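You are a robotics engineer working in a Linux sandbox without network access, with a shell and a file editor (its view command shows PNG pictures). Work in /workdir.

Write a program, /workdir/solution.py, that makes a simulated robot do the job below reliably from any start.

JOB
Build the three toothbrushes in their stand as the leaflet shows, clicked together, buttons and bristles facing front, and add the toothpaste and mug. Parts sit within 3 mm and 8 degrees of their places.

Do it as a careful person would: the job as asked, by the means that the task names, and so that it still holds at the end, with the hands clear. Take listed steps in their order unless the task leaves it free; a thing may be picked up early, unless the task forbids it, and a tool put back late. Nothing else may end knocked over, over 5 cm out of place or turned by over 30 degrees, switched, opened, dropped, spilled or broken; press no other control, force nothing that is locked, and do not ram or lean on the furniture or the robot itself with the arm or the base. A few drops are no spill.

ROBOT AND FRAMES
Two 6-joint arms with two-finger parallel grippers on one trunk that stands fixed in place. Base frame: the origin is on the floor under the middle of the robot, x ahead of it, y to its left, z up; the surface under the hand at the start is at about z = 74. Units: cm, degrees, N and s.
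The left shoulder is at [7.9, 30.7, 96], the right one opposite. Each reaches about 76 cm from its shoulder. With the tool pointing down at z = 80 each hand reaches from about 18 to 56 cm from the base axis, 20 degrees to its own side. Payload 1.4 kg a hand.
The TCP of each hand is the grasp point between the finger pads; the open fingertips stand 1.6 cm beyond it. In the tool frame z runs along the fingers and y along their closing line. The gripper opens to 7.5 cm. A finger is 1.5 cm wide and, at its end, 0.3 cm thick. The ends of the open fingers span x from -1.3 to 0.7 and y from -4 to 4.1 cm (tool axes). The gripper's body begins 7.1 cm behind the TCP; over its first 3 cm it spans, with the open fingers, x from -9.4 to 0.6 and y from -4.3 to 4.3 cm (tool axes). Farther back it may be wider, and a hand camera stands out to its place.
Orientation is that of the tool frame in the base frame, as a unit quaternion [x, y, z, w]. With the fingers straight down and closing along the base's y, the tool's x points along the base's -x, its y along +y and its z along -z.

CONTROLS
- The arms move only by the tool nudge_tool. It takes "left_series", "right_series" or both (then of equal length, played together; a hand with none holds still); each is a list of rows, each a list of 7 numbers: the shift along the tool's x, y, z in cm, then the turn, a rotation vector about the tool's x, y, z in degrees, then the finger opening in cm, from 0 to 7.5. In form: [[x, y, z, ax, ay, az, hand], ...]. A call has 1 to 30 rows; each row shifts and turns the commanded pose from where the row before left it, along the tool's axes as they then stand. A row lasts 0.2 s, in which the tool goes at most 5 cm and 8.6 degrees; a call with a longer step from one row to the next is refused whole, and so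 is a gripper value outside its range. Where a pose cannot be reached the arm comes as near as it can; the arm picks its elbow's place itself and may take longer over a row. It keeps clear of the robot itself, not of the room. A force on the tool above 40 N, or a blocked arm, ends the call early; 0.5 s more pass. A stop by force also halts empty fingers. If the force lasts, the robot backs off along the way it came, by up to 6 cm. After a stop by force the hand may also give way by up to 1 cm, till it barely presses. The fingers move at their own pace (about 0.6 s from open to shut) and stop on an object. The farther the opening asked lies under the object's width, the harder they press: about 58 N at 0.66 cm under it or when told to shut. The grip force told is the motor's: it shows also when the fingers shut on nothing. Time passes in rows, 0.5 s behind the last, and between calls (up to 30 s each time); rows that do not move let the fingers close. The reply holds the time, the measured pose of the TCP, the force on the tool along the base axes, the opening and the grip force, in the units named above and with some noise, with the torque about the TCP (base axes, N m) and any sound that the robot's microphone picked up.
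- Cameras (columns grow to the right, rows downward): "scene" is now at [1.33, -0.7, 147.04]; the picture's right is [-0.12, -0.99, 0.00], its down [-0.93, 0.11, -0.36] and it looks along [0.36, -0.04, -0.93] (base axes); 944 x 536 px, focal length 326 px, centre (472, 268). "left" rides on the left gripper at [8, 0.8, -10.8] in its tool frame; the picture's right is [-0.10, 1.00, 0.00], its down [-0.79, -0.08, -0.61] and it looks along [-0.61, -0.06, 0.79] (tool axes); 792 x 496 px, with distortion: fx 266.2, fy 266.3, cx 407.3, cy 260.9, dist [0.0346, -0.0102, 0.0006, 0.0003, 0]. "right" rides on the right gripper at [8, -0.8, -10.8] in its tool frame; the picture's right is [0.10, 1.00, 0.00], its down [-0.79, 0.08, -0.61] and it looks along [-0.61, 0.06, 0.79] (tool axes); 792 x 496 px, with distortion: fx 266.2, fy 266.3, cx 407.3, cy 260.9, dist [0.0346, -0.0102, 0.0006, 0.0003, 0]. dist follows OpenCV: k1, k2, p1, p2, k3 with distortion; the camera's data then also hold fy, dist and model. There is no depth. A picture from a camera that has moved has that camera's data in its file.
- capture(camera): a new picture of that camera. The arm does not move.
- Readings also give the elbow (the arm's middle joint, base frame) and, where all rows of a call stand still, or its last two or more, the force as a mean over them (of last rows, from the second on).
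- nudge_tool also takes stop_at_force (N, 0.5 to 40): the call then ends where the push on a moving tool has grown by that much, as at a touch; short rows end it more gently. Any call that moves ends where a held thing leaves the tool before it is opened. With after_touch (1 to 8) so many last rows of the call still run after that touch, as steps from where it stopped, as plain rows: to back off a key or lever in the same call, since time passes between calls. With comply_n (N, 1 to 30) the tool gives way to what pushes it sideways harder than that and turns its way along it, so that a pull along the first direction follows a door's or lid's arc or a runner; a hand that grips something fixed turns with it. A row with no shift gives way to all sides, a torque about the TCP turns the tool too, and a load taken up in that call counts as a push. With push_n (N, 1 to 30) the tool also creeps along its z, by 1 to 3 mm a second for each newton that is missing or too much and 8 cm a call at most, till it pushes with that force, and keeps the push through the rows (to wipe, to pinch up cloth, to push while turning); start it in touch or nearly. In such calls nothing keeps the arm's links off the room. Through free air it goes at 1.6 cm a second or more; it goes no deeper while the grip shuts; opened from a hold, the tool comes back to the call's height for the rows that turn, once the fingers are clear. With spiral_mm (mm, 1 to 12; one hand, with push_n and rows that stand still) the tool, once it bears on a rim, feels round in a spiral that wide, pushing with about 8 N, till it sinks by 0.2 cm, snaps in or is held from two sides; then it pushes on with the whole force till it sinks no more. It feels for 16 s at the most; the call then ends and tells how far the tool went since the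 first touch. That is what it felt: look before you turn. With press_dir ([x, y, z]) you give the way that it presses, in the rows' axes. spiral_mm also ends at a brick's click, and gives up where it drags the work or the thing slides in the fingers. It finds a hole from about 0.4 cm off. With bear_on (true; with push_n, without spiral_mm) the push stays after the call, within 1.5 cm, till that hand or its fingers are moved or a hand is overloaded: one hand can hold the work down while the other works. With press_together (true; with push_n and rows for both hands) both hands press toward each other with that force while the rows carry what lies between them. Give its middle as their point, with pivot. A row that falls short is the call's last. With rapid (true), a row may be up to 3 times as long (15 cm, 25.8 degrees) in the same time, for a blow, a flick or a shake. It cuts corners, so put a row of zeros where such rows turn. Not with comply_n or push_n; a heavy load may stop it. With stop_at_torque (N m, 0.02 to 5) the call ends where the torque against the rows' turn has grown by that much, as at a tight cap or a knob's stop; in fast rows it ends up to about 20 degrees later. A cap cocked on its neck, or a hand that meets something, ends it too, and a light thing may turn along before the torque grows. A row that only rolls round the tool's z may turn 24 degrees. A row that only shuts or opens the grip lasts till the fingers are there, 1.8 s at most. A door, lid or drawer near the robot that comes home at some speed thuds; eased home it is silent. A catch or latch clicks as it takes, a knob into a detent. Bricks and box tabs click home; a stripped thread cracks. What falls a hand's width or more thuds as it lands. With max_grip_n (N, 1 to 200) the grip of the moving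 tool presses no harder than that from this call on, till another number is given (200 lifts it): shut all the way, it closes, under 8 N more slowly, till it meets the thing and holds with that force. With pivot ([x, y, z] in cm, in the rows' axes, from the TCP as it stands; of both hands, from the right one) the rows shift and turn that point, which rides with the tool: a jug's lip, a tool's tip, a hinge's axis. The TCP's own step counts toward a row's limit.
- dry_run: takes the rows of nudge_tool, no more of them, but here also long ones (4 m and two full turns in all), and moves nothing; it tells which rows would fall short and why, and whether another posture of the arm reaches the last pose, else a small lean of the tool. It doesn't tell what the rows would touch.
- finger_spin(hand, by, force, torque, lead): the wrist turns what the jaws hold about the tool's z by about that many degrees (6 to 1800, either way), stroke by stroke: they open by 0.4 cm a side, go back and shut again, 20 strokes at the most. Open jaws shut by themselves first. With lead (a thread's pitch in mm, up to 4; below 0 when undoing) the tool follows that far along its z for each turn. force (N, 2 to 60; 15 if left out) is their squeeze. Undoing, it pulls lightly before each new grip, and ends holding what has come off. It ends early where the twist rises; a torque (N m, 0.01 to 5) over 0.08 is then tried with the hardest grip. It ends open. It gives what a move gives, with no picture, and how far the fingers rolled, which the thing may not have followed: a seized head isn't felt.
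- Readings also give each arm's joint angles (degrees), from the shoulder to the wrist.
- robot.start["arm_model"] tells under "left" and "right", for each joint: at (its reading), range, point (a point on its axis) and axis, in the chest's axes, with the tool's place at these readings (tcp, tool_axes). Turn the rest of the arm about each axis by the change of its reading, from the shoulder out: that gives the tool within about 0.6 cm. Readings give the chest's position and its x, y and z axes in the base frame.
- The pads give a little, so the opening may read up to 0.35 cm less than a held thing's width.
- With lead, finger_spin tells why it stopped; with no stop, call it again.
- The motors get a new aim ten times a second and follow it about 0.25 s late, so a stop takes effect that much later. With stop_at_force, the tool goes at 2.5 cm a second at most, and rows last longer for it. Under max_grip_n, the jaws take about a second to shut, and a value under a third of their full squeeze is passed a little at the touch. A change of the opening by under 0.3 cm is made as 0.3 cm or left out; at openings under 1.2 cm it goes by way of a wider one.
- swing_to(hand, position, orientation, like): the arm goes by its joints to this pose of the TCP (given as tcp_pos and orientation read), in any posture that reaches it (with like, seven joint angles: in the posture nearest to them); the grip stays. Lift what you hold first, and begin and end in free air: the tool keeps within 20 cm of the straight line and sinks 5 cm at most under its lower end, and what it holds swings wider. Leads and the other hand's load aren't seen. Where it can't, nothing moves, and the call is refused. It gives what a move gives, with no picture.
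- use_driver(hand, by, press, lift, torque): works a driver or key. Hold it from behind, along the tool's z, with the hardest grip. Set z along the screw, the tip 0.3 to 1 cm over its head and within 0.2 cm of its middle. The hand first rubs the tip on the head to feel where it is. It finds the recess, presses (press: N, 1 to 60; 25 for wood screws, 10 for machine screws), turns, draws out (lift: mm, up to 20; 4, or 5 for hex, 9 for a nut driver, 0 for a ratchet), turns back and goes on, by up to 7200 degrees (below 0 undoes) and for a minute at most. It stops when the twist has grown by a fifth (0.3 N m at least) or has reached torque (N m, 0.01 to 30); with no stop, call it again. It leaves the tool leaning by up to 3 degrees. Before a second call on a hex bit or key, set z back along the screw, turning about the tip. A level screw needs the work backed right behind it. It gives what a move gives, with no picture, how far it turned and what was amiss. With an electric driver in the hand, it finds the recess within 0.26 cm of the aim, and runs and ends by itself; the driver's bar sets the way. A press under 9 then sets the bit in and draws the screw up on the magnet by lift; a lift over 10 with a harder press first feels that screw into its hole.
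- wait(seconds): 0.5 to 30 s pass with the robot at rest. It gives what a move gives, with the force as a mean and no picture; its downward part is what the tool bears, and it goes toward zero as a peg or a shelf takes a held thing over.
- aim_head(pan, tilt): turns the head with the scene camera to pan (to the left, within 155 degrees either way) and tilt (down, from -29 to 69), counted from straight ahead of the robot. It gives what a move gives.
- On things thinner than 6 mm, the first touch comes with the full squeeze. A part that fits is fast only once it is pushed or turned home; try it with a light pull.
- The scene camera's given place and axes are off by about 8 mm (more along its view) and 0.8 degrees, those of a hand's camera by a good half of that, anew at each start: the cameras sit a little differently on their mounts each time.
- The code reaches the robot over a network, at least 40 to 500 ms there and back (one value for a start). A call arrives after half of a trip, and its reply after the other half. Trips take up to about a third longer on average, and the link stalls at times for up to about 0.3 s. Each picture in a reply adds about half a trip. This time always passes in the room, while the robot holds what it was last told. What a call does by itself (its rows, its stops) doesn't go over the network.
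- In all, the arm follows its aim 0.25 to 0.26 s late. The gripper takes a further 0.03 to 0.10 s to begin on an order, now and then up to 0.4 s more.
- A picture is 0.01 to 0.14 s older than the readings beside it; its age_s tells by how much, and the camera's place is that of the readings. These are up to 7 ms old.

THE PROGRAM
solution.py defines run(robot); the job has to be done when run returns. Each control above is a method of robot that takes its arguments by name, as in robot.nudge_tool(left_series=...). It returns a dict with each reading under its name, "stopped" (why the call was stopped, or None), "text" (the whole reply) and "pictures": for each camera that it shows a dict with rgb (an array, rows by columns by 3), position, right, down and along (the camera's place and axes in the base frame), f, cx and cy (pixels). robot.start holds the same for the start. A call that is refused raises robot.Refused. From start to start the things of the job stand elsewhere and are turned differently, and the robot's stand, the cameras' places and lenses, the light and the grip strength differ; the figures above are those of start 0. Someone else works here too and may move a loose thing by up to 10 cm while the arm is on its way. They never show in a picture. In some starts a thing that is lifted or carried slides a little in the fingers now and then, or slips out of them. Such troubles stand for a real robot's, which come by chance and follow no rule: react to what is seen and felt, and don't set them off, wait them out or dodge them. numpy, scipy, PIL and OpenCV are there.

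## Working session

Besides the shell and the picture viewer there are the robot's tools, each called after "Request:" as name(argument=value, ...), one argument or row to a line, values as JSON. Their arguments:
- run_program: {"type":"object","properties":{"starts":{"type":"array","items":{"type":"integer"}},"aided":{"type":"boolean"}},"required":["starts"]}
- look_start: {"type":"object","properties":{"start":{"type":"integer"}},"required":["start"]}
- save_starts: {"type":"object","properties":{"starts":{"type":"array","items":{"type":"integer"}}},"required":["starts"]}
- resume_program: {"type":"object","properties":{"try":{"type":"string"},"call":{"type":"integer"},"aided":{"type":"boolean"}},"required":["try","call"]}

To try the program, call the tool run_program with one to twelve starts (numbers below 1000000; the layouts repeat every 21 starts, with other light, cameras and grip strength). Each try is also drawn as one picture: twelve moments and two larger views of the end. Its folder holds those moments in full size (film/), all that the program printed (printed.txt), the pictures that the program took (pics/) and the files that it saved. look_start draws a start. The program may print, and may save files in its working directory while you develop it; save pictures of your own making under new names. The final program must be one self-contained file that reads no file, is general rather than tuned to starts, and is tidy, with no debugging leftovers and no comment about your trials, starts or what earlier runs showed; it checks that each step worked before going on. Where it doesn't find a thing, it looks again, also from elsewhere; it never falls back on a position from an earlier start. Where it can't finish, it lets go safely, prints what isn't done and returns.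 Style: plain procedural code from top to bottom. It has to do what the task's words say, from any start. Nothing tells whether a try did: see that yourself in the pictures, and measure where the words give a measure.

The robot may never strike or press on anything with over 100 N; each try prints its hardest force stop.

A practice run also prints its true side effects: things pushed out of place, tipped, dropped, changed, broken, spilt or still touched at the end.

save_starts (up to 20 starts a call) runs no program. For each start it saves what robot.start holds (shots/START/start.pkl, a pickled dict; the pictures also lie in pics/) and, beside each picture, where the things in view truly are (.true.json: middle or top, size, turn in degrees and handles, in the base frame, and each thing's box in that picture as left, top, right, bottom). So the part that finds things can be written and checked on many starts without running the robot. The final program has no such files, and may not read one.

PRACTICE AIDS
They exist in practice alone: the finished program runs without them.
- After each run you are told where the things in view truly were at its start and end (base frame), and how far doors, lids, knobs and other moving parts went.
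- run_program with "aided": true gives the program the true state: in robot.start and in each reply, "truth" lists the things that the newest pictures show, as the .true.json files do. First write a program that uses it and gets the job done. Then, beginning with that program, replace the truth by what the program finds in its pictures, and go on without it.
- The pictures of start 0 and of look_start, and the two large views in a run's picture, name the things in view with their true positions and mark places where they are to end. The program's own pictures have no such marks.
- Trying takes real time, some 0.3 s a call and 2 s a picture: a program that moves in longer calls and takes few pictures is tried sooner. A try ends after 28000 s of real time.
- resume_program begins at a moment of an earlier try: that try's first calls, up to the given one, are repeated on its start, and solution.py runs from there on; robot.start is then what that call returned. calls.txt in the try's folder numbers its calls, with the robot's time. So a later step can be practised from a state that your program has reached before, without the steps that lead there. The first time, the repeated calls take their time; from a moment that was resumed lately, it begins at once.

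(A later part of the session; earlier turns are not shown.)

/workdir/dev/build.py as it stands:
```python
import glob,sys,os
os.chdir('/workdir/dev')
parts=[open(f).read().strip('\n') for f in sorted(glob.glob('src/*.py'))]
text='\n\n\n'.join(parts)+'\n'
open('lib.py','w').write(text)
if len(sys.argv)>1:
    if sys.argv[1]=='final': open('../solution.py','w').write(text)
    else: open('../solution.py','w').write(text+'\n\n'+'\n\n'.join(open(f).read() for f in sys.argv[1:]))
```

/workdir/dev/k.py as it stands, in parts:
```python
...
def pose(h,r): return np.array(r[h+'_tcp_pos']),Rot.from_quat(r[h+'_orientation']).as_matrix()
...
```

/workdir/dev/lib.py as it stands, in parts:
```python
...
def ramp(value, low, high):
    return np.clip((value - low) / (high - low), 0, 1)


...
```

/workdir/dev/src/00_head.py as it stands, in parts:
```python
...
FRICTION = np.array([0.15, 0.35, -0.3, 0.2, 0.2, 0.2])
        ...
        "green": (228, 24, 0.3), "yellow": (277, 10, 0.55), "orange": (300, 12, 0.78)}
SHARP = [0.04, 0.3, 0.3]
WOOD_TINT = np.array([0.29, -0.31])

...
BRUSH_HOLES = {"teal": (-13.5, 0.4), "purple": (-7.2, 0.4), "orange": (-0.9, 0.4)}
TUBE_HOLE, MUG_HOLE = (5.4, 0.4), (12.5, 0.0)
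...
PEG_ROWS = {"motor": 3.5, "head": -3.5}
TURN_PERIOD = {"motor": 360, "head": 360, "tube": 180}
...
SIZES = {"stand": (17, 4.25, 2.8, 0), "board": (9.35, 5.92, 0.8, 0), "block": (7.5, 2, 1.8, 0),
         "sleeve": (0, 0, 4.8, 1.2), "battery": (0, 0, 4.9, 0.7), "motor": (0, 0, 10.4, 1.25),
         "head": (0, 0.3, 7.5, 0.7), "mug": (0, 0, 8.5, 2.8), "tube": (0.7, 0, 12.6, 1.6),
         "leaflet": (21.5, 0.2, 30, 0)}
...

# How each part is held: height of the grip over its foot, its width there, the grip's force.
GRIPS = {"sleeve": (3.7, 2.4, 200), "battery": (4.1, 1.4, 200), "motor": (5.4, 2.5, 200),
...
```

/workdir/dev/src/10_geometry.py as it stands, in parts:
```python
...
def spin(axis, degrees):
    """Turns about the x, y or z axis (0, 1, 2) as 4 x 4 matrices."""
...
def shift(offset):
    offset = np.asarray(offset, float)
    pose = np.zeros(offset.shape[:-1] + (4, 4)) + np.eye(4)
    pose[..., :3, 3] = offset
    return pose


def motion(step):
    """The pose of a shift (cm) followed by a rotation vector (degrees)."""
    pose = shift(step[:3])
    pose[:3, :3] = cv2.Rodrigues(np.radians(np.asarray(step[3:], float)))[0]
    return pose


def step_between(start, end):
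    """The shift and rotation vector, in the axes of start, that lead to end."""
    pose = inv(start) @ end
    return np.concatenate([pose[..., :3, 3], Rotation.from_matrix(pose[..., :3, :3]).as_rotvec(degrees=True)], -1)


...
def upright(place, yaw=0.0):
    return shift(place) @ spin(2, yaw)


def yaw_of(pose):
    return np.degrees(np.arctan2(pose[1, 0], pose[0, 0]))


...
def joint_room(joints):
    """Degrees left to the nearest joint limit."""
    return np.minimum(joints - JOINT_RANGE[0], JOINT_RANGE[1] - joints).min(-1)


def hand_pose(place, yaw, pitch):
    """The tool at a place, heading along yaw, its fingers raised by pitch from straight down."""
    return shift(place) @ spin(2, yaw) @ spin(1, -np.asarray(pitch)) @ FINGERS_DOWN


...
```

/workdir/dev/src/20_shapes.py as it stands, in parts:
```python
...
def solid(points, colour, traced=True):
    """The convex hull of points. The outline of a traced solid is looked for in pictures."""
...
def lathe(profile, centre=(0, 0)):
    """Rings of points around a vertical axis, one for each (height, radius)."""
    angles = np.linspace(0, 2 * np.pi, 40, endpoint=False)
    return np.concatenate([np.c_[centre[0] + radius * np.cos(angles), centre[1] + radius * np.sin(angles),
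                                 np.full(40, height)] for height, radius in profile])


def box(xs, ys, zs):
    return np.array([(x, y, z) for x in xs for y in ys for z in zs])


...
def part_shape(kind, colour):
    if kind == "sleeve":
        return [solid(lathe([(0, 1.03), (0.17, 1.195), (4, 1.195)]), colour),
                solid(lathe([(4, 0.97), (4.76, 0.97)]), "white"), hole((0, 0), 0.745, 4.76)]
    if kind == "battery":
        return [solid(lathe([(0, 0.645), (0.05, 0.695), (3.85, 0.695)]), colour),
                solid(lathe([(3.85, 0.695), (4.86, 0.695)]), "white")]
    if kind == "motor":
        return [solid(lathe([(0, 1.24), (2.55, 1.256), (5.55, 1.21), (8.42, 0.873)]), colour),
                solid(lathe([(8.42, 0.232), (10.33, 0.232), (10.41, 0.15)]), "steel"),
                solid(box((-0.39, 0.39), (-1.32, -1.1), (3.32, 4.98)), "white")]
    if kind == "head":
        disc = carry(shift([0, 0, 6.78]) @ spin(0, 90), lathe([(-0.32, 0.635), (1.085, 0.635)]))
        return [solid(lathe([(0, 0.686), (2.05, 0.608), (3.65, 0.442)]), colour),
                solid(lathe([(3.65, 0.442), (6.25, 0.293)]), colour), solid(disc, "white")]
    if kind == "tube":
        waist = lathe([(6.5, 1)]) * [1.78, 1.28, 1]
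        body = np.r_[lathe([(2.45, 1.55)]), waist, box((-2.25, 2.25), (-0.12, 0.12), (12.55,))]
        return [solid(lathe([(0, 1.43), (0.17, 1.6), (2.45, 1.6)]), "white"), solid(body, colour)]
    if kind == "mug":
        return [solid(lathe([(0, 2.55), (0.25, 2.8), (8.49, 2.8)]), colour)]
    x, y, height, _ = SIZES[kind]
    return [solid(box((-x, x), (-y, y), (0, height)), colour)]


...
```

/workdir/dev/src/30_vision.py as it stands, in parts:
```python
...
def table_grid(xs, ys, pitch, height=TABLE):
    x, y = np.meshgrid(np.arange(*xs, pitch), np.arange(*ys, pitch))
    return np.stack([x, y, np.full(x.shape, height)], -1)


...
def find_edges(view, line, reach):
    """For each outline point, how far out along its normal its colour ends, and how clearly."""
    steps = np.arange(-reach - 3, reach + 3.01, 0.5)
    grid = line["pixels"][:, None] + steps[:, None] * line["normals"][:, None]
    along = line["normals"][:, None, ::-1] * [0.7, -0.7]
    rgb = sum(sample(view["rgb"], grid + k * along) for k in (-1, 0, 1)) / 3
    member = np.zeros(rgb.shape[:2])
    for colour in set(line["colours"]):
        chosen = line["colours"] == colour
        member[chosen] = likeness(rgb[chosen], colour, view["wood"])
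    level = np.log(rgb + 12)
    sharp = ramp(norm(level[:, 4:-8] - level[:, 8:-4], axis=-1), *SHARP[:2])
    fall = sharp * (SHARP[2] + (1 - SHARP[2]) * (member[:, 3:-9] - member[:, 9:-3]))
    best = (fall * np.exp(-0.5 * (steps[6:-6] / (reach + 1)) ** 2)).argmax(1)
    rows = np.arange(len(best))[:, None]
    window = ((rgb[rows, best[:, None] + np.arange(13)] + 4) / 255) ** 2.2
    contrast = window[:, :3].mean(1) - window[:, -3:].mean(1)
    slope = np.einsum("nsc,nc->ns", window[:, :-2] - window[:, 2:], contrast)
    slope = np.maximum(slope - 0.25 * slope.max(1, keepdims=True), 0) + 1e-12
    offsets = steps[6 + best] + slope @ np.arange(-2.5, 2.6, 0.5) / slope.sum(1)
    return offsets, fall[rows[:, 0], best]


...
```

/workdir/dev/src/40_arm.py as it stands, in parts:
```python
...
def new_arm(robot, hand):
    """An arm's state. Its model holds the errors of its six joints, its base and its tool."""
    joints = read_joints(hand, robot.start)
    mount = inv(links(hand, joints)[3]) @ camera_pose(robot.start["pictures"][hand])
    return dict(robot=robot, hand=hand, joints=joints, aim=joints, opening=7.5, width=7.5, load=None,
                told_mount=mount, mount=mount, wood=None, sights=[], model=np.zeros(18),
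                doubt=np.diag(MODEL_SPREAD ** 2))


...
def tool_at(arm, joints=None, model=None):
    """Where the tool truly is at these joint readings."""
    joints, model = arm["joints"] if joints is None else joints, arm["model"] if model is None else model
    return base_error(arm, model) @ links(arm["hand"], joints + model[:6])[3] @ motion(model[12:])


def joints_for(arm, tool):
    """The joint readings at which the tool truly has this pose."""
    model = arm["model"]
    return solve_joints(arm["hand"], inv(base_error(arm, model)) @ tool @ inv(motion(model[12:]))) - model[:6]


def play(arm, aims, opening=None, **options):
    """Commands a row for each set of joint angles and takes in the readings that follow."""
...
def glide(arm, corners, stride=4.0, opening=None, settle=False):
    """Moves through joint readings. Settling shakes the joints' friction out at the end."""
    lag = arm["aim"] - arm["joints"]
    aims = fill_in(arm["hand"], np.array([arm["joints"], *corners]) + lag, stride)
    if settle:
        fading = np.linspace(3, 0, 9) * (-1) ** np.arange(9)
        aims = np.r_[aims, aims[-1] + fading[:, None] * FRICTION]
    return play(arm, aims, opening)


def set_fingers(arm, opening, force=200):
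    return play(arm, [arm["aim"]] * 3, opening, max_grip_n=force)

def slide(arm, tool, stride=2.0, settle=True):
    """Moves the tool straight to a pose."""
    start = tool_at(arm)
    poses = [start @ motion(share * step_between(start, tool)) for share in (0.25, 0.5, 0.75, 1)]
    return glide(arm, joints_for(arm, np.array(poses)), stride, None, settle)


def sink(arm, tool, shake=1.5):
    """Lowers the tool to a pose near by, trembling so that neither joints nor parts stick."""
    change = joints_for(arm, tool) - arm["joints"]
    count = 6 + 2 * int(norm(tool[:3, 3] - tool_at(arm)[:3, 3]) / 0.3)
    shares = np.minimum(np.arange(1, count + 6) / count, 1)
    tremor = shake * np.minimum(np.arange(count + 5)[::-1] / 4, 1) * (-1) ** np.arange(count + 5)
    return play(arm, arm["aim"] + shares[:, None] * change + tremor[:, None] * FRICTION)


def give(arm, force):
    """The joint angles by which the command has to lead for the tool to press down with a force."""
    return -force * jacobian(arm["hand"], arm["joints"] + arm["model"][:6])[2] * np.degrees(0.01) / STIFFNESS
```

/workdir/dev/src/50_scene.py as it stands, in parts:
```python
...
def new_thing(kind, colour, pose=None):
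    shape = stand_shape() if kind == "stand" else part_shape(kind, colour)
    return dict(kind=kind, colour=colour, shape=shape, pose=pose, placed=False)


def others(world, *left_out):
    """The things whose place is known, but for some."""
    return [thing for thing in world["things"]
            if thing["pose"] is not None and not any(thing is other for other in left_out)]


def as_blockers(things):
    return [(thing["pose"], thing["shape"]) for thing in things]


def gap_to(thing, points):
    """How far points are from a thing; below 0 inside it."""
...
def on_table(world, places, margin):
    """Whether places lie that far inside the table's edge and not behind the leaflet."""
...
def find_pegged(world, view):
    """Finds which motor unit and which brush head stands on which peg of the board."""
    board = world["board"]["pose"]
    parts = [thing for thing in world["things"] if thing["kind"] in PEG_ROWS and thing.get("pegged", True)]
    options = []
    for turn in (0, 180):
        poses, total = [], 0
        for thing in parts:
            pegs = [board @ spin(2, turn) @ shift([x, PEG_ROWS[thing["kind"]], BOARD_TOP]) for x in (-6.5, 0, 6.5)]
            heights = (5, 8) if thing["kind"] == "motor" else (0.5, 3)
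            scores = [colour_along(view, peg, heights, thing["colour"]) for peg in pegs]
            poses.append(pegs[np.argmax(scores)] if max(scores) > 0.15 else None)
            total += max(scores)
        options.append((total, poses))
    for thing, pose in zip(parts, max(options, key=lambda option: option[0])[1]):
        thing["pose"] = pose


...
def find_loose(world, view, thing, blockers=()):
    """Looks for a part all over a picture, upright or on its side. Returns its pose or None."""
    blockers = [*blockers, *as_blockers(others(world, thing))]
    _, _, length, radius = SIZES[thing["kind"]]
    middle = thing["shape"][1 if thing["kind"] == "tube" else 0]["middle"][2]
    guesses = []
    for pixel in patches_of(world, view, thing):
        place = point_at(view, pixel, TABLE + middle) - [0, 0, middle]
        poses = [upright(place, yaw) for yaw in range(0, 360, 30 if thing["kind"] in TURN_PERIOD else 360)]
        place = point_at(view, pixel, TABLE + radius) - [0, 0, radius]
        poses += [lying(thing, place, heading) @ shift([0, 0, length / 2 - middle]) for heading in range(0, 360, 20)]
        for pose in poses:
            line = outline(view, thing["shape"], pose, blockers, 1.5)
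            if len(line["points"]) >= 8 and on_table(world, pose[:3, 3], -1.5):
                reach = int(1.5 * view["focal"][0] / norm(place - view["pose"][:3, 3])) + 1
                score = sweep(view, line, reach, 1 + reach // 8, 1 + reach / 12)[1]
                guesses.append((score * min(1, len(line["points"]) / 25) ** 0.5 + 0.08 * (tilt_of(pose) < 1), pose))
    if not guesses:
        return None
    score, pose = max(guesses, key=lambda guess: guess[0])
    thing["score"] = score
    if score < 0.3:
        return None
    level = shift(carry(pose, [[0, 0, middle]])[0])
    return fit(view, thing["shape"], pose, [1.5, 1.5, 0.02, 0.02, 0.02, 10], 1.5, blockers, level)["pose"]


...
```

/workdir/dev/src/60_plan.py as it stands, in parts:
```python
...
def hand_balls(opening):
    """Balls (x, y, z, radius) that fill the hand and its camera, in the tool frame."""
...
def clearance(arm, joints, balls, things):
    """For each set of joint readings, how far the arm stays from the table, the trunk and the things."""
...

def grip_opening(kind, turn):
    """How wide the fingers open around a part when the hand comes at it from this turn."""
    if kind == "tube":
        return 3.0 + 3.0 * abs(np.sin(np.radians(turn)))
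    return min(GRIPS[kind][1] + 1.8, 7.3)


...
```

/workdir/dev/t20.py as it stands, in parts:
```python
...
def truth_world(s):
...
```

View /workdir/dev/a.png

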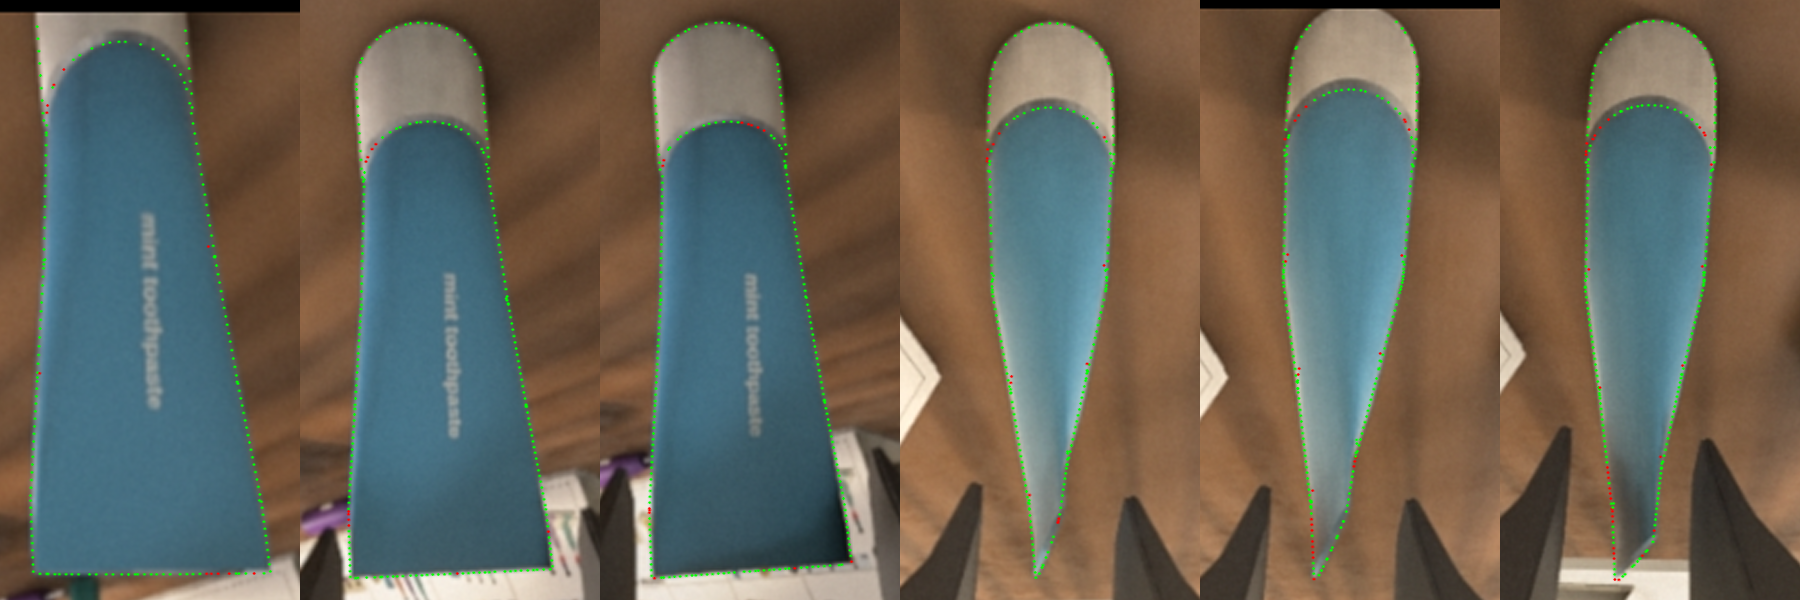

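```bash
cd /workdir/dev; python3 - <<'E'
def sub(p,a,b,n=1):
    s=open(p).read();assert a in s,(p,a);open(p,'w').write(s.replace(a,b))
s=open('src/00_head.py').read()
i=s.index('# How each part is held')
s=s[:i]+'''# For each part: the height of the grip over its foot, its width there and the grip's force; then
# the height of its foot over the table where it meets its seat, where it is surely inside, where
# the hand lets go and where it is home.
HANDLING = ("grip", "width", "force", "rim", "inside", "release", "home")
PARTS = {"sleeve": (3.7, 2.4, 200, 2.8, 2.3, 1.2, 0.8),
         "battery": (4.1, 1.4, 200, 5.56, 5.05, 3.6, 1.2),
         "motor": (5.4, 2.45, 200, 6.06, 5.3, 4.8, 4.8),
         "head": (2.9, 1.2, 200, 15.2, 14.95, 13.25, 13.25),
         "mug": (7.0, 5.6, 15, 2.8, 2.3, 0.7, 0.8),
         "tube": (11.0, 1.3, 8, 2.8, 2.3, 0.7, 0.8)}
GOES_ON = {"battery": "sleeve", "motor": "sleeve", "head": "motor"}
STEPS = (["sleeve"], ["battery"], ["motor"], ["head"], ["mug", "tube"])
PITCHES = np.array([0, 10, 20, 30, 37, 44, 50, 56, 62])
RELAY_COST = 5
'''
s=s.replace('\nSHARP = [0.04, 0.3, 0.3]','')
open('src/00_head.py','w').write(s)
sub('src/30_vision.py','*SHARP[:2])','0.05, 0.3)')
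sub('src/30_vision.py','(SHARP[2] + (1 - SHARP[2]) * (member','(0.3 + 0.7 * (member')
sub('src/20_shapes.py','''        waist = lathe([(6.5, 1)]) * [1.78, 1.28, 1]
        body = np.r_[lathe([(2.45, 1.55)]), waist, box((-2.25, 2.25), (-0.12, 0.12), (12.55,))]
        return [solid(lathe([(0, 1.43), (0.17, 1.6), (2.45, 1.6)]), "white"), solid(body, colour)]
''','''        sections = ((2.58, 1.52, 1.52), (6.15, 1.81, 1.35), (8.65, 2.09, 0.85), (11.15, 2.37, 0.34), (12.65, 2.4, 0.06))
        rings = [lathe([(height, 1)]) * [x, y, 1] for height, x, y in sections]
        return [*(solid(np.r_[low, high], colour) for low, high in zip(rings, rings[1:])),
                solid(lathe([(0, 1.43), (0.17, 1.6), (2.5, 1.6), (2.58, 1.53)]), "white")]
''')
sub('src/50_scene.py','''    return dict(kind=kind, colour=colour, shape=shape, pose=pose, placed=False)''','''    return dict(zip(HANDLING, PARTS.get(kind, ())), kind=kind, colour=colour, shape=shape, pose=pose,
                placed=False, pegged=kind in PEG_ROWS, tries=0)''')
sub('src/50_scene.py','''    return [(thing["pose"], thing["shape"]) for thing in things]''','''    return [(thing["pose"], thing["shape"]) for thing in things if thing["kind"] != "board"]''')
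sub('src/50_scene.py','''thing["kind"] in PEG_ROWS and thing.get("pegged", True)]''','''thing["pegged"]]''')
sub('src/50_scene.py','''    middle = thing["shape"][1 if thing["kind"] == "tube" else 0]["middle"][2]
''','''    middle = np.mean([piece["middle"][2] for piece in thing["shape"] if piece["colour"] == thing["colour"]])
''')
sub('src/50_scene.py','''    thing["score"] = score
''','')
sub('src/40_arm.py','''def slide(arm, tool, stride=2.0, settle=True):
    """Moves the tool straight to a pose."""
    start = tool_at(arm)
    poses = [start @ motion(share * step_between(start, tool)) for share in (0.25, 0.5, 0.75, 1)]
    return glide(arm, joints_for(arm, np.array(poses)), stride, None, settle)
''','''def slide(arm, tools, stride=2.0, settle=True):
    """Moves the tool along straight lines through some poses."""
    poses = [start @ motion(share * step_between(start, end))
             for start, end in zip([tool_at(arm), *tools], tools) for share in (0.25, 0.5, 0.75, 1)]
    return glide(arm, joints_for(arm, np.array(poses)), stride, None, settle)
''')
s=open('src/40_arm.py').read();i=s.index('def sink');j=s.index('def give')
s=s[:i]+'''def sink(arm, tool, stir=0.0):
    """Lowers the tool to a pose near by, trembling so that neither joints nor parts stick.

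    With stir (cm) it then feels round in a spiral that wide.
    """
    drop = tool_at(arm)[2, 3] - tool[2, 3]
    heights = np.r_[drop, np.linspace(drop, 0, 6 + 2 * int(abs(drop) / 0.35)), np.zeros(4 + (20 if stir else 0))]
    angles = np.arange(len(heights))[::-1] * 0.85
    radii = stir * np.interp(angles, [2, 5, 20], [0, 1, 0])
    offsets = np.c_[radii * np.cos(angles), radii * np.sin(angles), heights]
    tremor = 1.5 * np.minimum(np.arange(len(heights))[::-1] / 4, 1) * (-1) ** np.arange(len(heights))
    aims = joints_for(arm, shift(offsets) @ tool) + arm["lag"] + tremor[:, None] * FRICTION
    return play(arm, aims)


'''+s[j:]
s=s.replace('''    return play(arm, aims, opening)


def set_fingers''','''    reply = play(arm, aims, opening)
    arm["lag"] = arm["aim"] - arm["joints"]
    return reply


def set_fingers''')
s=s.replace("joints=joints, aim=joints, opening=7.5, width=7.5, load=None,\n                told_mount=mount, mount=mount, wood=None, sights=[], model=np.zeros(18),\n                doubt","joints=joints, aim=joints, lag=np.zeros(6), opening=7.5, width=7.5,\n                load=None, told_mount=mount, mount=mount, wood=None, sights=[], model=np.zeros(18),\n                doubt")
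open('src/40_arm.py','w').write(s)
sub('src/10_geometry.py','''def yaw_of(pose):''','''def lifted(pose, height):
    return shift([0, 0, height]) @ pose


def yaw_of(pose):''')
E
cat > src/61_legs.py <<'E'
def grip_width(thing, turn):
    """How wide a part is between the fingers when the hand comes at it from this turn."""
    return thing["width"] + (3.2 * abs(np.sin(np.radians(turn))) if thing["kind"] == "tube" else 0)


def grip_opening(thing, turn):
    return np.minimum(grip_width(thing, turn) + 1.8, 7.3)


def hover_height(thing):
    """How far over its grip the hand is clear of a standing part."""
    return SIZES[thing["kind"]][2] - thing["grip"] + 2.8


def standing_grips(thing):
    """The turns (headings from the part's own x axis) and pitches with which the hand can hold a part."""
    turns = {"tube": (0, 180, 90, -90), "head": (-90, 90)}.get(thing["kind"], range(-180, 180, 15))
    turns, pitches = np.reshape(np.meshgrid(turns, PITCHES), (2, -1))
    return turns, pitches, hand_pose([0, 0, thing["grip"]], turns, pitches)


def grip_costs(world, thing, poses, grips, rise):
    """How awkward it is to hold a part at poses, by (pose, arm, grip); infinite where it is impossible."""
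    turns, _, tools = grips
    tools = poses[:, None] @ tools
    pitches = np.degrees(np.arcsin(-tools[..., 2, 0]))
    openings = grip_opening(thing, turns) + np.zeros(len(turns))
    costs = np.full((len(poses), 2, len(turns)), np.inf)
    for number, arm in enumerate(world["arms"].values()):
        joints = joints_for(arm, tools)
        room = np.minimum(joint_room(joints), joint_room(joints_for(arm, lifted(tools, rise))))
        gaps = np.full(room.shape, -1.0)
        for opening in set(openings):
            chosen = (room > 3) & (openings == opening)
            gaps[chosen] = clearance(arm, joints[chosen], hand_balls(opening), others(world, thing))
        cost = (3 * np.maximum(1.5 - gaps, 0) ** 2 + 3 * np.maximum(1 - room / 16, 0) ** 2
                + ((pitches - 20) / 28) ** 2 + (joints[..., 4] / 70) ** 2 + (joints[..., 5] / 130) ** 2)
        costs[:, number] = np.where(gaps > 0.1, cost, np.inf)
    return costs


def seat_of(world, thing):
    """The pose in which a part is to end."""
    hole = {"mug": MUG_HOLE, "tube": TUBE_HOLE}.get(thing["kind"]) or BRUSH_HOLES[thing["hole"]]
    return world["stand"]["pose"] @ shift([*hole, thing["home"]])


def free_spots(world, thing):
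    """Places on the table where a part can be set down, well away from everything."""
    places = table_grid((26, 63), (-48, 49), 6.0).reshape(-1, 3)
    gaps = np.min([gap_to(other, places + [0, 0, 0.5]) for other in others(world, thing)], axis=0)
    return places[on_table(world, places, 6) & (gaps > SIZES[thing["kind"]][3] + 3.5)]


def end_costs(world, thing):
    """The costs of the grips where a part stands and at its seat, and the turns it may have there."""
    grips = standing_grips(thing)
    spins = np.arange(0, 360, TURN_PERIOD.get(thing["kind"], 15))
    goals = lifted(seat_of(world, thing), thing["release"] - thing["home"]) @ spin(2, spins)
    take = grip_costs(world, thing, thing["pose"][None], grips, hover_height(thing))[0]
    return take, grip_costs(world, thing, goals, grips, max(hover_height(thing), 4)), spins


def cheapest(world, total, grips):
    """The leg with the least of costs given by (goal, arm, grip), or None."""
    goal, arm, grip = np.unravel_index(total.argmin(), total.shape)
    if np.isinf(total.min()):
        return None
    return dict(arm=list(world["arms"].values())[arm], turn=grips[0][grip], pitch=grips[1][grip], grip=grips[2][grip],
                goal=goal, cost=total.min())


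def plan_leg(world, thing):
    """The next carry of a standing part: to its seat, or to a spot for a new grip. None if there is no way."""
    grips = standing_grips(thing)
    take, put, spins = end_costs(world, thing)
    spots = upright(free_spots(world, thing)[:, None], np.arange(0, 360, 15)).reshape(-1, 4, 4)
    if (take + put).min() > RELAY_COST + 1 and len(spots):
        rest = grip_costs(world, thing, spots, grips, hover_height(thing))
        onward = put.min(0)
        for _ in range(2):
            stay = (rest + onward).min((1, 2), keepdims=True) + RELAY_COST
            onward = np.minimum(onward, (rest + stay).min(0))
        put = np.r_[put, rest + stay]
    leg = cheapest(world, take + put, grips)
    if leg and leg["goal"] < len(spins):
        return dict(leg, spin=spin(2, spins[leg["goal"]]), spot=None)
    return leg and dict(leg, spot=spots[leg["goal"] - len(spins)])


def best_order(world, parts):
    """The cost and the order in which standing parts are least in each other's way."""
    options = [(0 if not parts else np.inf, [])]
    for thing in parts:
        take, put, _ = end_costs(world, thing)
        cost = min((take + put).min(), take.min() + put.min() + 1.5 * RELAY_COST, 100)
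        pose, thing["pose"] = thing["pose"], seat_of(world, thing)
        later, order = best_order(world, [other for other in parts if other is not thing])
        thing["pose"] = pose
        options.append((cost + later, [thing, *order]))
    return min(options, key=lambda option: option[0])
E
python3 - <<'E'
s=open('/workdir/dev/src/60_plan.py').read();open('/workdir/dev/src/60_plan.py','w').write(s[:s.index('def grip_opening')].rstrip()+'\n')
E
python3 build.py; cat > t20b.py <<'E'
from t20 import *
for s in map(int,sys.argv[1:]):
    w=truth_world(s)
    if w is None: continue
    out=[];t0=time.time()
    for kinds in STEPS:
        todo=best_order(w,[t for t in w['parts'] if t['kind'] in kinds])[1]
        for t in todo:
            o=t['kind'][:2]+t.get('hole',' ')[0]+':'
            for k in range(4):
                L=plan_leg(w,t)
                if L is None: o+='NONE';t['pose']=seat_of(w,t);break
                o+=f"{L['arm']['hand'][0].upper()}{L['pitch']}"+(f"/{L['turn']}" if t['kind'] in TURN_PERIOD else '');t['pose']=seat_of(w,t) if L['spot'] is None else L['spot']
                if k==0: c=L['cost']
                if L['spot'] is None: o+=f'({c:.0f})';break
            out.append(o)
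    print(s,f'{time.time()-t0:.0f}s',' '.join(out))
E
python3 t20b.py 0 1 2 3 4 5 6 > o1.txt & python3 t20b.py 7 8 9 10 11 13 17 18 > o2.txt; wait; cat o1.txt o2.txt
```

```text
0 8s slp:L37(3) slt:L44(4) slo:R30(3) bat:L44(2) bap:R30(2) bao:L37(2) mop:R30/105(1) mot:R30/165(1) moo:R20/-180(1) het:NONE hep:R20/90L50/90(11) heo:R30/90(7) mu :L30(0) tu :L50/-90(6)
1 9s slt:L30(3) slp:L30(3) slo:L30(3) bat:L30(2) bap:L37(2) bao:L30(2) mot:R56/105(5) mop:R30/150(1) moo:R30/105(1) heo:R37/90(5) het:R20/90L30/90(10) hep:R20/90L30/90(10) mu :L30(1) tu :L50/90(6)
2 21s slt:L50(4) slp:L50(4) slo:R50(4) bap:L56(4) bat:L50(3) bao:R50(3) mot:L62/90(5) mop:R20/135L56/90(9) moo:R56/105(4) het:L56/90(11) hep:NONE heo:NONE mu :L20R37(6) tu :L20/180R50/-90(10)
3 10s slo:L30(3) slt:L30(3) slp:L30(3) bap:L20(2) bao:L30(2) bat:R30(2) mot:R37/90(1) mop:R30/105(1) moo:R30/105(1) het:R44/90(5) hep:R37/90(5) heo:R30/90(5) mu :L37(1) tu :L20/0R30/180(6)
4 11s slt:R30(3) slp:R30(3) slo:L20(3) bat:R30(2) bap:R30(2) bao:L30(2) moo:R30/15(1) mot:R20/15(1) mop:R20/15(1) het:R20/90R20/-90(11) hep:R20/90R20/-90(11) heo:R20/90L30/-90(11) mu :L20(0) tu :L30/0(1)
5 9s slt:R37(3) slp:L30(3) slo:L30(4) bat:L20(2) bap:R30(2) bao:L30(2) mop:R37/105(1) mot:R56/90(4) moo:R30/105(1) het:R56/90(10) hep:R44/90(6) heo:R37/90(5) mu :L37(1) tu :L56/180R30/180(10)
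6 13s slt:R44(3) slp:L56(6) slo:L50(6) bat:R30(2) bap:R30(2) bao:R30(2) moo:R37/-15(1) mot:R20/0(0) mop:R30/0(1) het:R20/90R30/-90(12) hep:R20/90R37/-90(12) heo:NONE mu :L56(3) tu :L56/-90(6)
7 11s slt:L30(3) slp:L30(3) slo:L30(3) bat:L30(2) bap:L20(2) bao:L20(2) mot:R30/-180(1) moo:R20/150(0) mop:R20/-180(1) het:R20/90L50/90(12) hep:L50/90(7) heo:R20/90L30/90(10) mu :L20(0) tu :L30/180(1)
8 9s slp:L30(3) slt:L30(3) slo:L30(3) bat:L56(4) bap:L30(2) bao:L37(2) mop:R50/120(3) moo:R50/90(3) mot:L56/15(5) het:R20/90L30/90(10) hep:R20/90L30/90(10) heo:R56/90(8) mu :L30(2) tu :L30/-90(5)
9 24s slt:L20(3) slp:L30(3) slo:L30(3) bap:L20(2) bat:L30(2) bao:L30(2) moo:R20/150(0) mot:R20/150L20/90(5) mop:R30/165(1) het:R10/90L37/90(11) hep:L50/90(6) heo:R10/90L37/90(11) mu :L20(0) tu :L50/-90(5)
10 9s slt:L30(3) slp:L30(3) slo:L30(3) bat:L30(2) bap:R37(2) bao:R30(2) mop:R37/105(1) mot:R56/90(4) moo:R30/105(1) het:R20/90L30/90(10) hep:R50/90(6) heo:R37/90(5) mu :L37(1) tu :L37/0R30/0(7)
```

```bash
cd /workdir/dev; ls ../runs/*/scene.pkl | tr '\n' ' '; cat > t31.py <<'E'
from t20 import *
for s in(0,2,6):
    w=truth_world(s);print(s,w['stand']['pose'][:2,3],yaw_of(w['stand']['pose']),w['board']['pose'][:2,3],yaw_of(w['board']['pose']))
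    for t in w['parts'][:9]: t['pose']=seat_of(w,t)
    for t in w['parts'][9:12]:
        for h,a in w['arms'].items():
          for turn in(90,-90):
            P=np.arange(0,91,10);T=seat_of(w,t)@hand_pose([0,0,2.9],turn,P);q=joints_for(a,T);r=joint_room(q);k=r.argmax()
            if r[k]>-15: print('  ',t['hole'],h,turn,P[k],q[k].round(),r.round(),joint_room(joints_for(a,lifted(T,7.4)))[k].round(),clearance(a,q,hand_balls(3),[o for o in others(w,t) if o.get('hole')!=t['hole']])[k].round(1))
E
python3 t31.py
```

```text
../runs/010_start21/scene.pkl ../runs/010_start22/scene.pkl ../runs/010_start23/scene.pkl ../runs/010_start24/scene.pkl ../runs/010_start25/scene.pkl ../runs/010_start26/scene.pkl ../runs/010_start27/scene.pkl ../runs/010_start28/scene.pkl ../runs/010_start29/scene.pkl ../runs/010_start30/scene.pkl ../runs/010_start31/scene.pkl 0 [ 44.7 -14.9] -151.0 [ 46.98 -43.09] -100.34569385077577
   teal left 90 70 [-31.  48.  81. -16. -28. -11.] [-8. -8. -8. -8. -8. 26. 47. 59. 51. 31.] 52.0 1.8
   teal right 90 0 [ 18.  71.  14.  95.  -0. -79.] [ -8.  -8.  -8.  -8.  -8.  -9. -13. -21. -39. -77.] -14.0 -1.3
   teal right -90 0 [27. 71. 14. 95. -0. 92.] [ -8.  -9. -10. -13. -16. -22. -29. -40. -57. -77.] -14.0 -0.9
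   purple left 90 70 [-37.  42.  92. -23. -22.  -8.] [-8. -8. -8. -8. 16. 43. 59. 65. 45. 26.] 63.0 3.0
   purple right 90 30 [ 27.  53.  45.  81. -30. -88.] [  1.   5.   7.   7.   7.   4.  -3. -18. -43. -77.] -16.0 3.0
   purple right -90 0 [27. 54. 44. 82. -0. 92.] [  6.   2.  -3. -16. -20. -25. -33. -44. -59. -77.] -17.0 3.0
   orange left 90 60 [-45.  39.  89.  -7. -14.  -8.] [-8. -8. -8. -8. 31. 52. 65. 61. 41. 22.] 58.0 3.0
   orange right 90 30 [ 27.  35.  77.  67. -30. -88.] [ 18.  20.  21.  21.  20.  17.  11.  -2. -25. -62.] 4.0 3.0
   orange right -90 0 [27. 35. 77. 68. -0. 92.] [ 20.  17.  13.   8.   1.  -8. -21. -39. -62. -77.] 3.0 3.0
2 [66.7 -3.9] -102.0 [ 46.65 -20.82] 71.81321094380918
   teal left 90 80 [-20.  53.  83. -36.   8.   1.] [-8. -8. -8. -8. -8.  3. 37. 52. 52. 34.] 57.0 3.0
   teal right 90 0 [ 29.  77.  14.  90.  -0. -41.] [-8. -8. -8. -8. -8. -8. -8. -8. -8. -8.] -8.0 7.4
   purple left 90 80 [-27.  55.  78. -33.  14.   3.] [-8. -8. -8. -8. -8. -8. 29. 46. 55. 37.] 51.0 3.0
   purple right 90 90 [ 38.  76.  46. -32. -50.  -0.] [-8. -8. -8. -8. -8. -8. -8. -8. 15. 24.] 21.0 2.9
   orange left 90 80 [-33.  59.  69. -28.  21.   4.] [-8. -8. -8. -8. -8. -8. 13. 36. 47. 41.] 42.0 3.0
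   orange right 90 80 [ 33.  60.  68. -24. -44. -10.] [-8. -8. -8. -8. -8. -8. 12. 35. 44. 42.] 41.0 3.0
6 [62.1 -9.8] 61.0 [ 48.27 -41.07] 125.06458421900497
   teal left -90 90 [-51.  66.  67. -43.  22.   0.] [-8. -8. -8. -8. -8. -8. -8. 26. 39. 45.] 43.0 2.9
   teal right -90 40 [ 16.  33.  85.  31. -27. -37.] [-8. -2. 26. 42. 57. 54. 47. 40. 36. 14.] 41.0 3.0
   purple left -90 80 [-45.  58.  72. -30.  16.   3.] [-8. -8. -8. -8. -8. -8. 17. 39. 50. 40.] 45.0 3.0
   purple right 90 0 [ 19.  70.  14.  97.  -0. 132.] [-14. -17. -22. -29. -36. -43. -52. -60. -68. -77.] -16.0 2.5
   purple right -90 50 [ 23.  39.  79.  26. -37. -40.] [-8. -8. -8. 24. 43. 51. 43. 36. 31. 22.] 43.0 3.0
   orange left -90 80 [-38.  55.  78. -33.   9.   2.] [-8. -8. -8. -8. -8. -8. 28. 46. 55. 37.] 51.0 3.0
   orange right 90 0 [ 23.  71.  14.  95.  -0. 128.] [-10. -13. -19. -26. -33. -41. -50. -58. -68. -77.] -14.0 1.3
   orange right -90 60 [ 30.  49.  68.  22. -48. -39.] [-8. -8. -8. -8. -1. 30. 40. 33. 27. 25.] 32.0 3.0
```

```bash
cd /workdir/dev; cat > src/61_legs.py <<'E'
def grip_width(thing, turn):
    """How wide a part is between the fingers when the hand comes at it from this turn."""
    return thing["width"] + (thing["kind"] == "tube") * 3.2 * abs(np.sin(np.radians(turn)))


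def standing_grips(thing):
    """The ways to hold a standing part, in its own frame.

    Each has a turn (the hand's heading from the part's x axis), a pitch, the tool's pose, a pose
    clear of the part to come from and an opening. A flat hand holds with its very tips.
    """
    _, _, height, radius = SIZES[thing["kind"]]
    turns = {"tube": (0, 180, 90, -90), "head": (-90, 90)}.get(thing["kind"], range(-180, 180, 15))
    turn, pitch = np.reshape(np.meshgrid(turns, PITCHES), (2, -1))
    tool = hand_pose([0, 0, thing["grip"]], turn, pitch) @ shift(np.outer(ramp(pitch, 44, 54), [0, 0, -0.9]))
    clear = np.where(pitch[:, None, None] < 50, lifted(tool, height - thing["grip"] + 2.8),
                     lifted(tool, 1.5) @ shift([0, 0, -radius - 3.5]))
    return dict(turn=turn, pitch=pitch, tool=tool, clear=clear, opening=np.minimum(grip_width(thing, turn) + 1.8, 7.3))


def base_of(world, thing):
    """The part that a part goes into or onto, or None."""
    return next((other for other in world["parts"]
                 if other["kind"] == GOES_ON.get(thing["kind"]) and other["hole"] == thing["hole"]), None)


def grip_costs(world, thing, poses, grips, rise, left_out=None):
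    """How awkward it is to hold a part at poses and lift it, by (pose, arm, grip); infinite if impossible."""
    tools, things = poses[:, None] @ grips["tool"], others(world, thing, left_out)
    pitches = np.degrees(np.arcsin(-tools[..., 2, 0]))
    costs = np.full((len(poses), 2, len(grips["tool"])), np.inf)
    for number, arm in enumerate(world["arms"].values()):
        joints, clear = joints_for(arm, tools), joints_for(arm, poses[:, None] @ grips["clear"])
        room = np.min([joint_room(joints), joint_room(clear), joint_room(joints_for(arm, lifted(tools, rise)))], 0)
        gaps = np.full(room.shape, -1.0)
        for opening in set(grips["opening"]):
            chosen, balls = (room > 3) & (grips["opening"] == opening), hand_balls(opening)
            gaps[chosen] = np.minimum(clearance(arm, joints[chosen], balls, things),
                                      clearance(arm, clear[chosen], balls, things) - 0.4)
        cost = (3 * np.maximum(1.3 - gaps, 0) ** 2 + 3 * np.maximum(1 - room / 16, 0) ** 2
                + ((pitches - 20) / 28) ** 2 + (joints[..., 4] / 70) ** 2 + (joints[..., 5] / 130) ** 2)
        costs[:, number] = np.where(gaps > 0.1, cost, np.inf)
    return costs


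def seat_of(world, thing):
    """The pose in which a part is to end."""
    hole = {"mug": MUG_HOLE, "tube": TUBE_HOLE}.get(thing["kind"]) or BRUSH_HOLES[thing["hole"]]
    return world["stand"]["pose"] @ shift([*hole, thing["home"]])


def free_spots(world, thing):
    """Places on the table where a part can be set down, well away from everything."""
    places = table_grid((26, 63), (-48, 49), 6.0).reshape(-1, 3)
    gaps = np.min([gap_to(other, places + [0, 0, 0.5]) for other in others(world, thing)], axis=0)
    return places[on_table(world, places, 6) & (gaps > SIZES[thing["kind"]][3] + 3.5)]


def end_costs(world, thing, grips):
    """The costs of the grips where a part stands and at its seat, and the turns it may have there."""
    spins = spin(2, np.arange(0, 360, TURN_PERIOD.get(thing["kind"], 15)))
    goals = lifted(seat_of(world, thing), thing["release"] - thing["home"]) @ spins
    take = grip_costs(world, thing, thing["pose"][None], grips, 2.5)[0]
    put = grip_costs(world, thing, goals, grips, thing["rim"] + 1.5 - thing["release"], base_of(world, thing))
    return take, put, spins


def cheapest(world, total, grips):
    """The leg with the least of costs given by (goal, arm, grip), or None."""
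    goal, arm, grip = np.unravel_index(total.argmin(), total.shape)
    if np.isinf(total.min()):
        return None
    return dict({name: values[grip] for name, values in grips.items()},
                arm=list(world["arms"].values())[arm], goal=goal, cost=total.min())


def plan_leg(world, thing):
    """The next carry of a standing part: to its seat, or to a spot for a new grip. None if there is no way."""
    grips = standing_grips(thing)
    take, put, spins = end_costs(world, thing, grips)
    spots = upright(free_spots(world, thing)[:, None], np.arange(0, 360, 15)).reshape(-1, 4, 4)
    if (take + put).min() > take.min() + put.min() + RELAY_COST and len(spots):
        rest = grip_costs(world, thing, spots, grips, 2.5)
        onward = put.min(0)
        for _ in range(2):
            stay = (rest + onward).min((1, 2), keepdims=True) + RELAY_COST
            onward = np.minimum(onward, (rest + stay).min(0))
        put = np.r_[put, rest + stay]
    leg = cheapest(world, take + put, grips)
    if leg and leg["goal"] < len(spins):
        return dict(leg, spin=spins[leg["goal"]], spot=None)
    return leg and dict(leg, spot=spots[leg["goal"] - len(spins)])


def best_order(world, parts):
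    """The cost and the order in which standing parts are least in each other's way."""
    options = [(np.inf if parts else 0, [])]
    for thing in parts:
        take, put, _ = end_costs(world, thing, standing_grips(thing))
        cost = min((take + put).min(), take.min() + put.min() + 1.5 * RELAY_COST, 100)
        pose, thing["pose"] = thing["pose"], seat_of(world, thing)
        later, order = best_order(world, [other for other in parts if other is not thing])
        thing["pose"] = pose
        options.append((cost + later, [thing, *order]))
    return min(options, key=lambda option: option[0])
E
sed -i 's/44, 50, 56, 62\]/44, 50, 54, 58, 62]/' src/00_head.py; python3 build.py
python3 t20b.py 0 1 2 3 4 > o1.txt & python3 t20b.py 5 6 7 8 9 10 > o2.txt; wait; cat o1.txt o2.txt
```

```text
0 18s slp:L37(2) slt:L50(3) slo:R30(2) bat:L44(1) bap:R20(0) bao:L37(1) mot:R30/165(1) moo:R20/135(0) mop:R20/165(1) het:R20/90L50/90(8) hep:R20/90L50/90(8) heo:R20/90(2) mu :L30(0) tu :L50/-90(4)
1 21s slt:L30(2) slp:L20(2) slo:L30(2) bat:L20(0) bap:L30(1) bao:L20(0) mot:R50/105(3) mop:R30/150(1) moo:R30/105(0) het:R20/90L20/90(5) hep:R20/90L20/90(5) heo:R37/90(1) mu :L30(0) tu :L50/90(4)
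2 22s slp:L50(3) slt:L50(2) slo:R50(2) bat:L50(2) bap:L50(3) bao:R50(2) mot:L54/75(3) mop:R62/150(5) moo:R50/120(2) het:L54/90(3) hep:L58/90(5) heo:NONE mu :L20R37(6) tu :L20/180R50/-90(8)
3 19s slt:L30(2) slp:L20(2) slo:L20(2) bat:L20(0) bap:L20(0) bao:L20(0) mot:R37/90(1) mop:R30/105(0) moo:R30/105(0) hep:R30/90(1) het:R44/90(2) heo:R30/90(0) mu :L37(1) tu :L44/-90(6)
4 23s slt:R30(2) slp:R30(2) slo:L20(2) bat:R20(0) bap:R20(0) bao:L20(0) moo:R30/15(1) mot:R20/15(1) mop:R20/15(1) het:R20/90R20/-90(6) hep:R20/90R20/-90(6) heo:R20/90L30/-90(6) mu :L20(0) tu :L30/0(1)
5 19s slt:R37(2) slp:L30(2) slo:L30(2) bat:L20(0) bap:L20(0) bao:L20(0) mot:R50/90(3) mop:R37/105(1) moo:R30/105(0) het:R54/90(3) hep:R44/90(2) heo:R37/90(1) mu :L37(1) tu :L54/180R30/180(9)
6 14s slt:R50(2) slp:L54(3) slo:L50(3) bat:R30(0) bap:R30(0) bao:R30(0) moo:R37/-15(1) mot:R20/0(0) mop:R30/0(1) hep:R20/90R37/-90(8) het:R20/90R30/-90(7) heo:R20/90R50/-90(10) mu :L54(3) tu :L54/-90(4)
7 21s slt:L30(2) slp:L30(2) slo:L30(2) bao:L20(0) bat:L30(0) bap:L20(0) mot:R30/-180(1) moo:R20/150(0) mop:R20/165(1) het:R20/90L50/90(8) hep:L50/90(3) heo:R20/90L30/90(6) mu :L20(0) tu :L30/180(1)
8 17s slt:L30(2) slp:L30(2) slo:L30(2) bap:L20(0) bat:L37(2) bao:L37(1) mop:R50/105(3) moo:R50/90(3) mot:L54/15(4) het:R20/90L20/90(5) hep:R20/90L20/90(5) heo:R50/90(3) mu :L30(1) tu :L50/-90(4)
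9 21s slt:L20(2) slp:L30(2) slo:L30(2) bao:L30(0) bat:L20(0) bap:L20(0) moo:R20/150(0) mot:L50/45(4) mop:R30/165(1) het:R10/90L30/90(6) hep:L44/90(3) heo:R10/90L20/90(6) mu :L20(0) tu :L50/-90(3)
10 15s slt:L30(2) slp:L30(2) slo:L30(2) bap:R37(1) bat:L20(0) bao:R20(0) mot:R50/90(3) mop:R37/105(1) moo:R30/105(0) het:R54/90(5) hep:R50/90(3) heo:R37/90(1) mu :L37(1) tu :L37/0R30/0(7)
```

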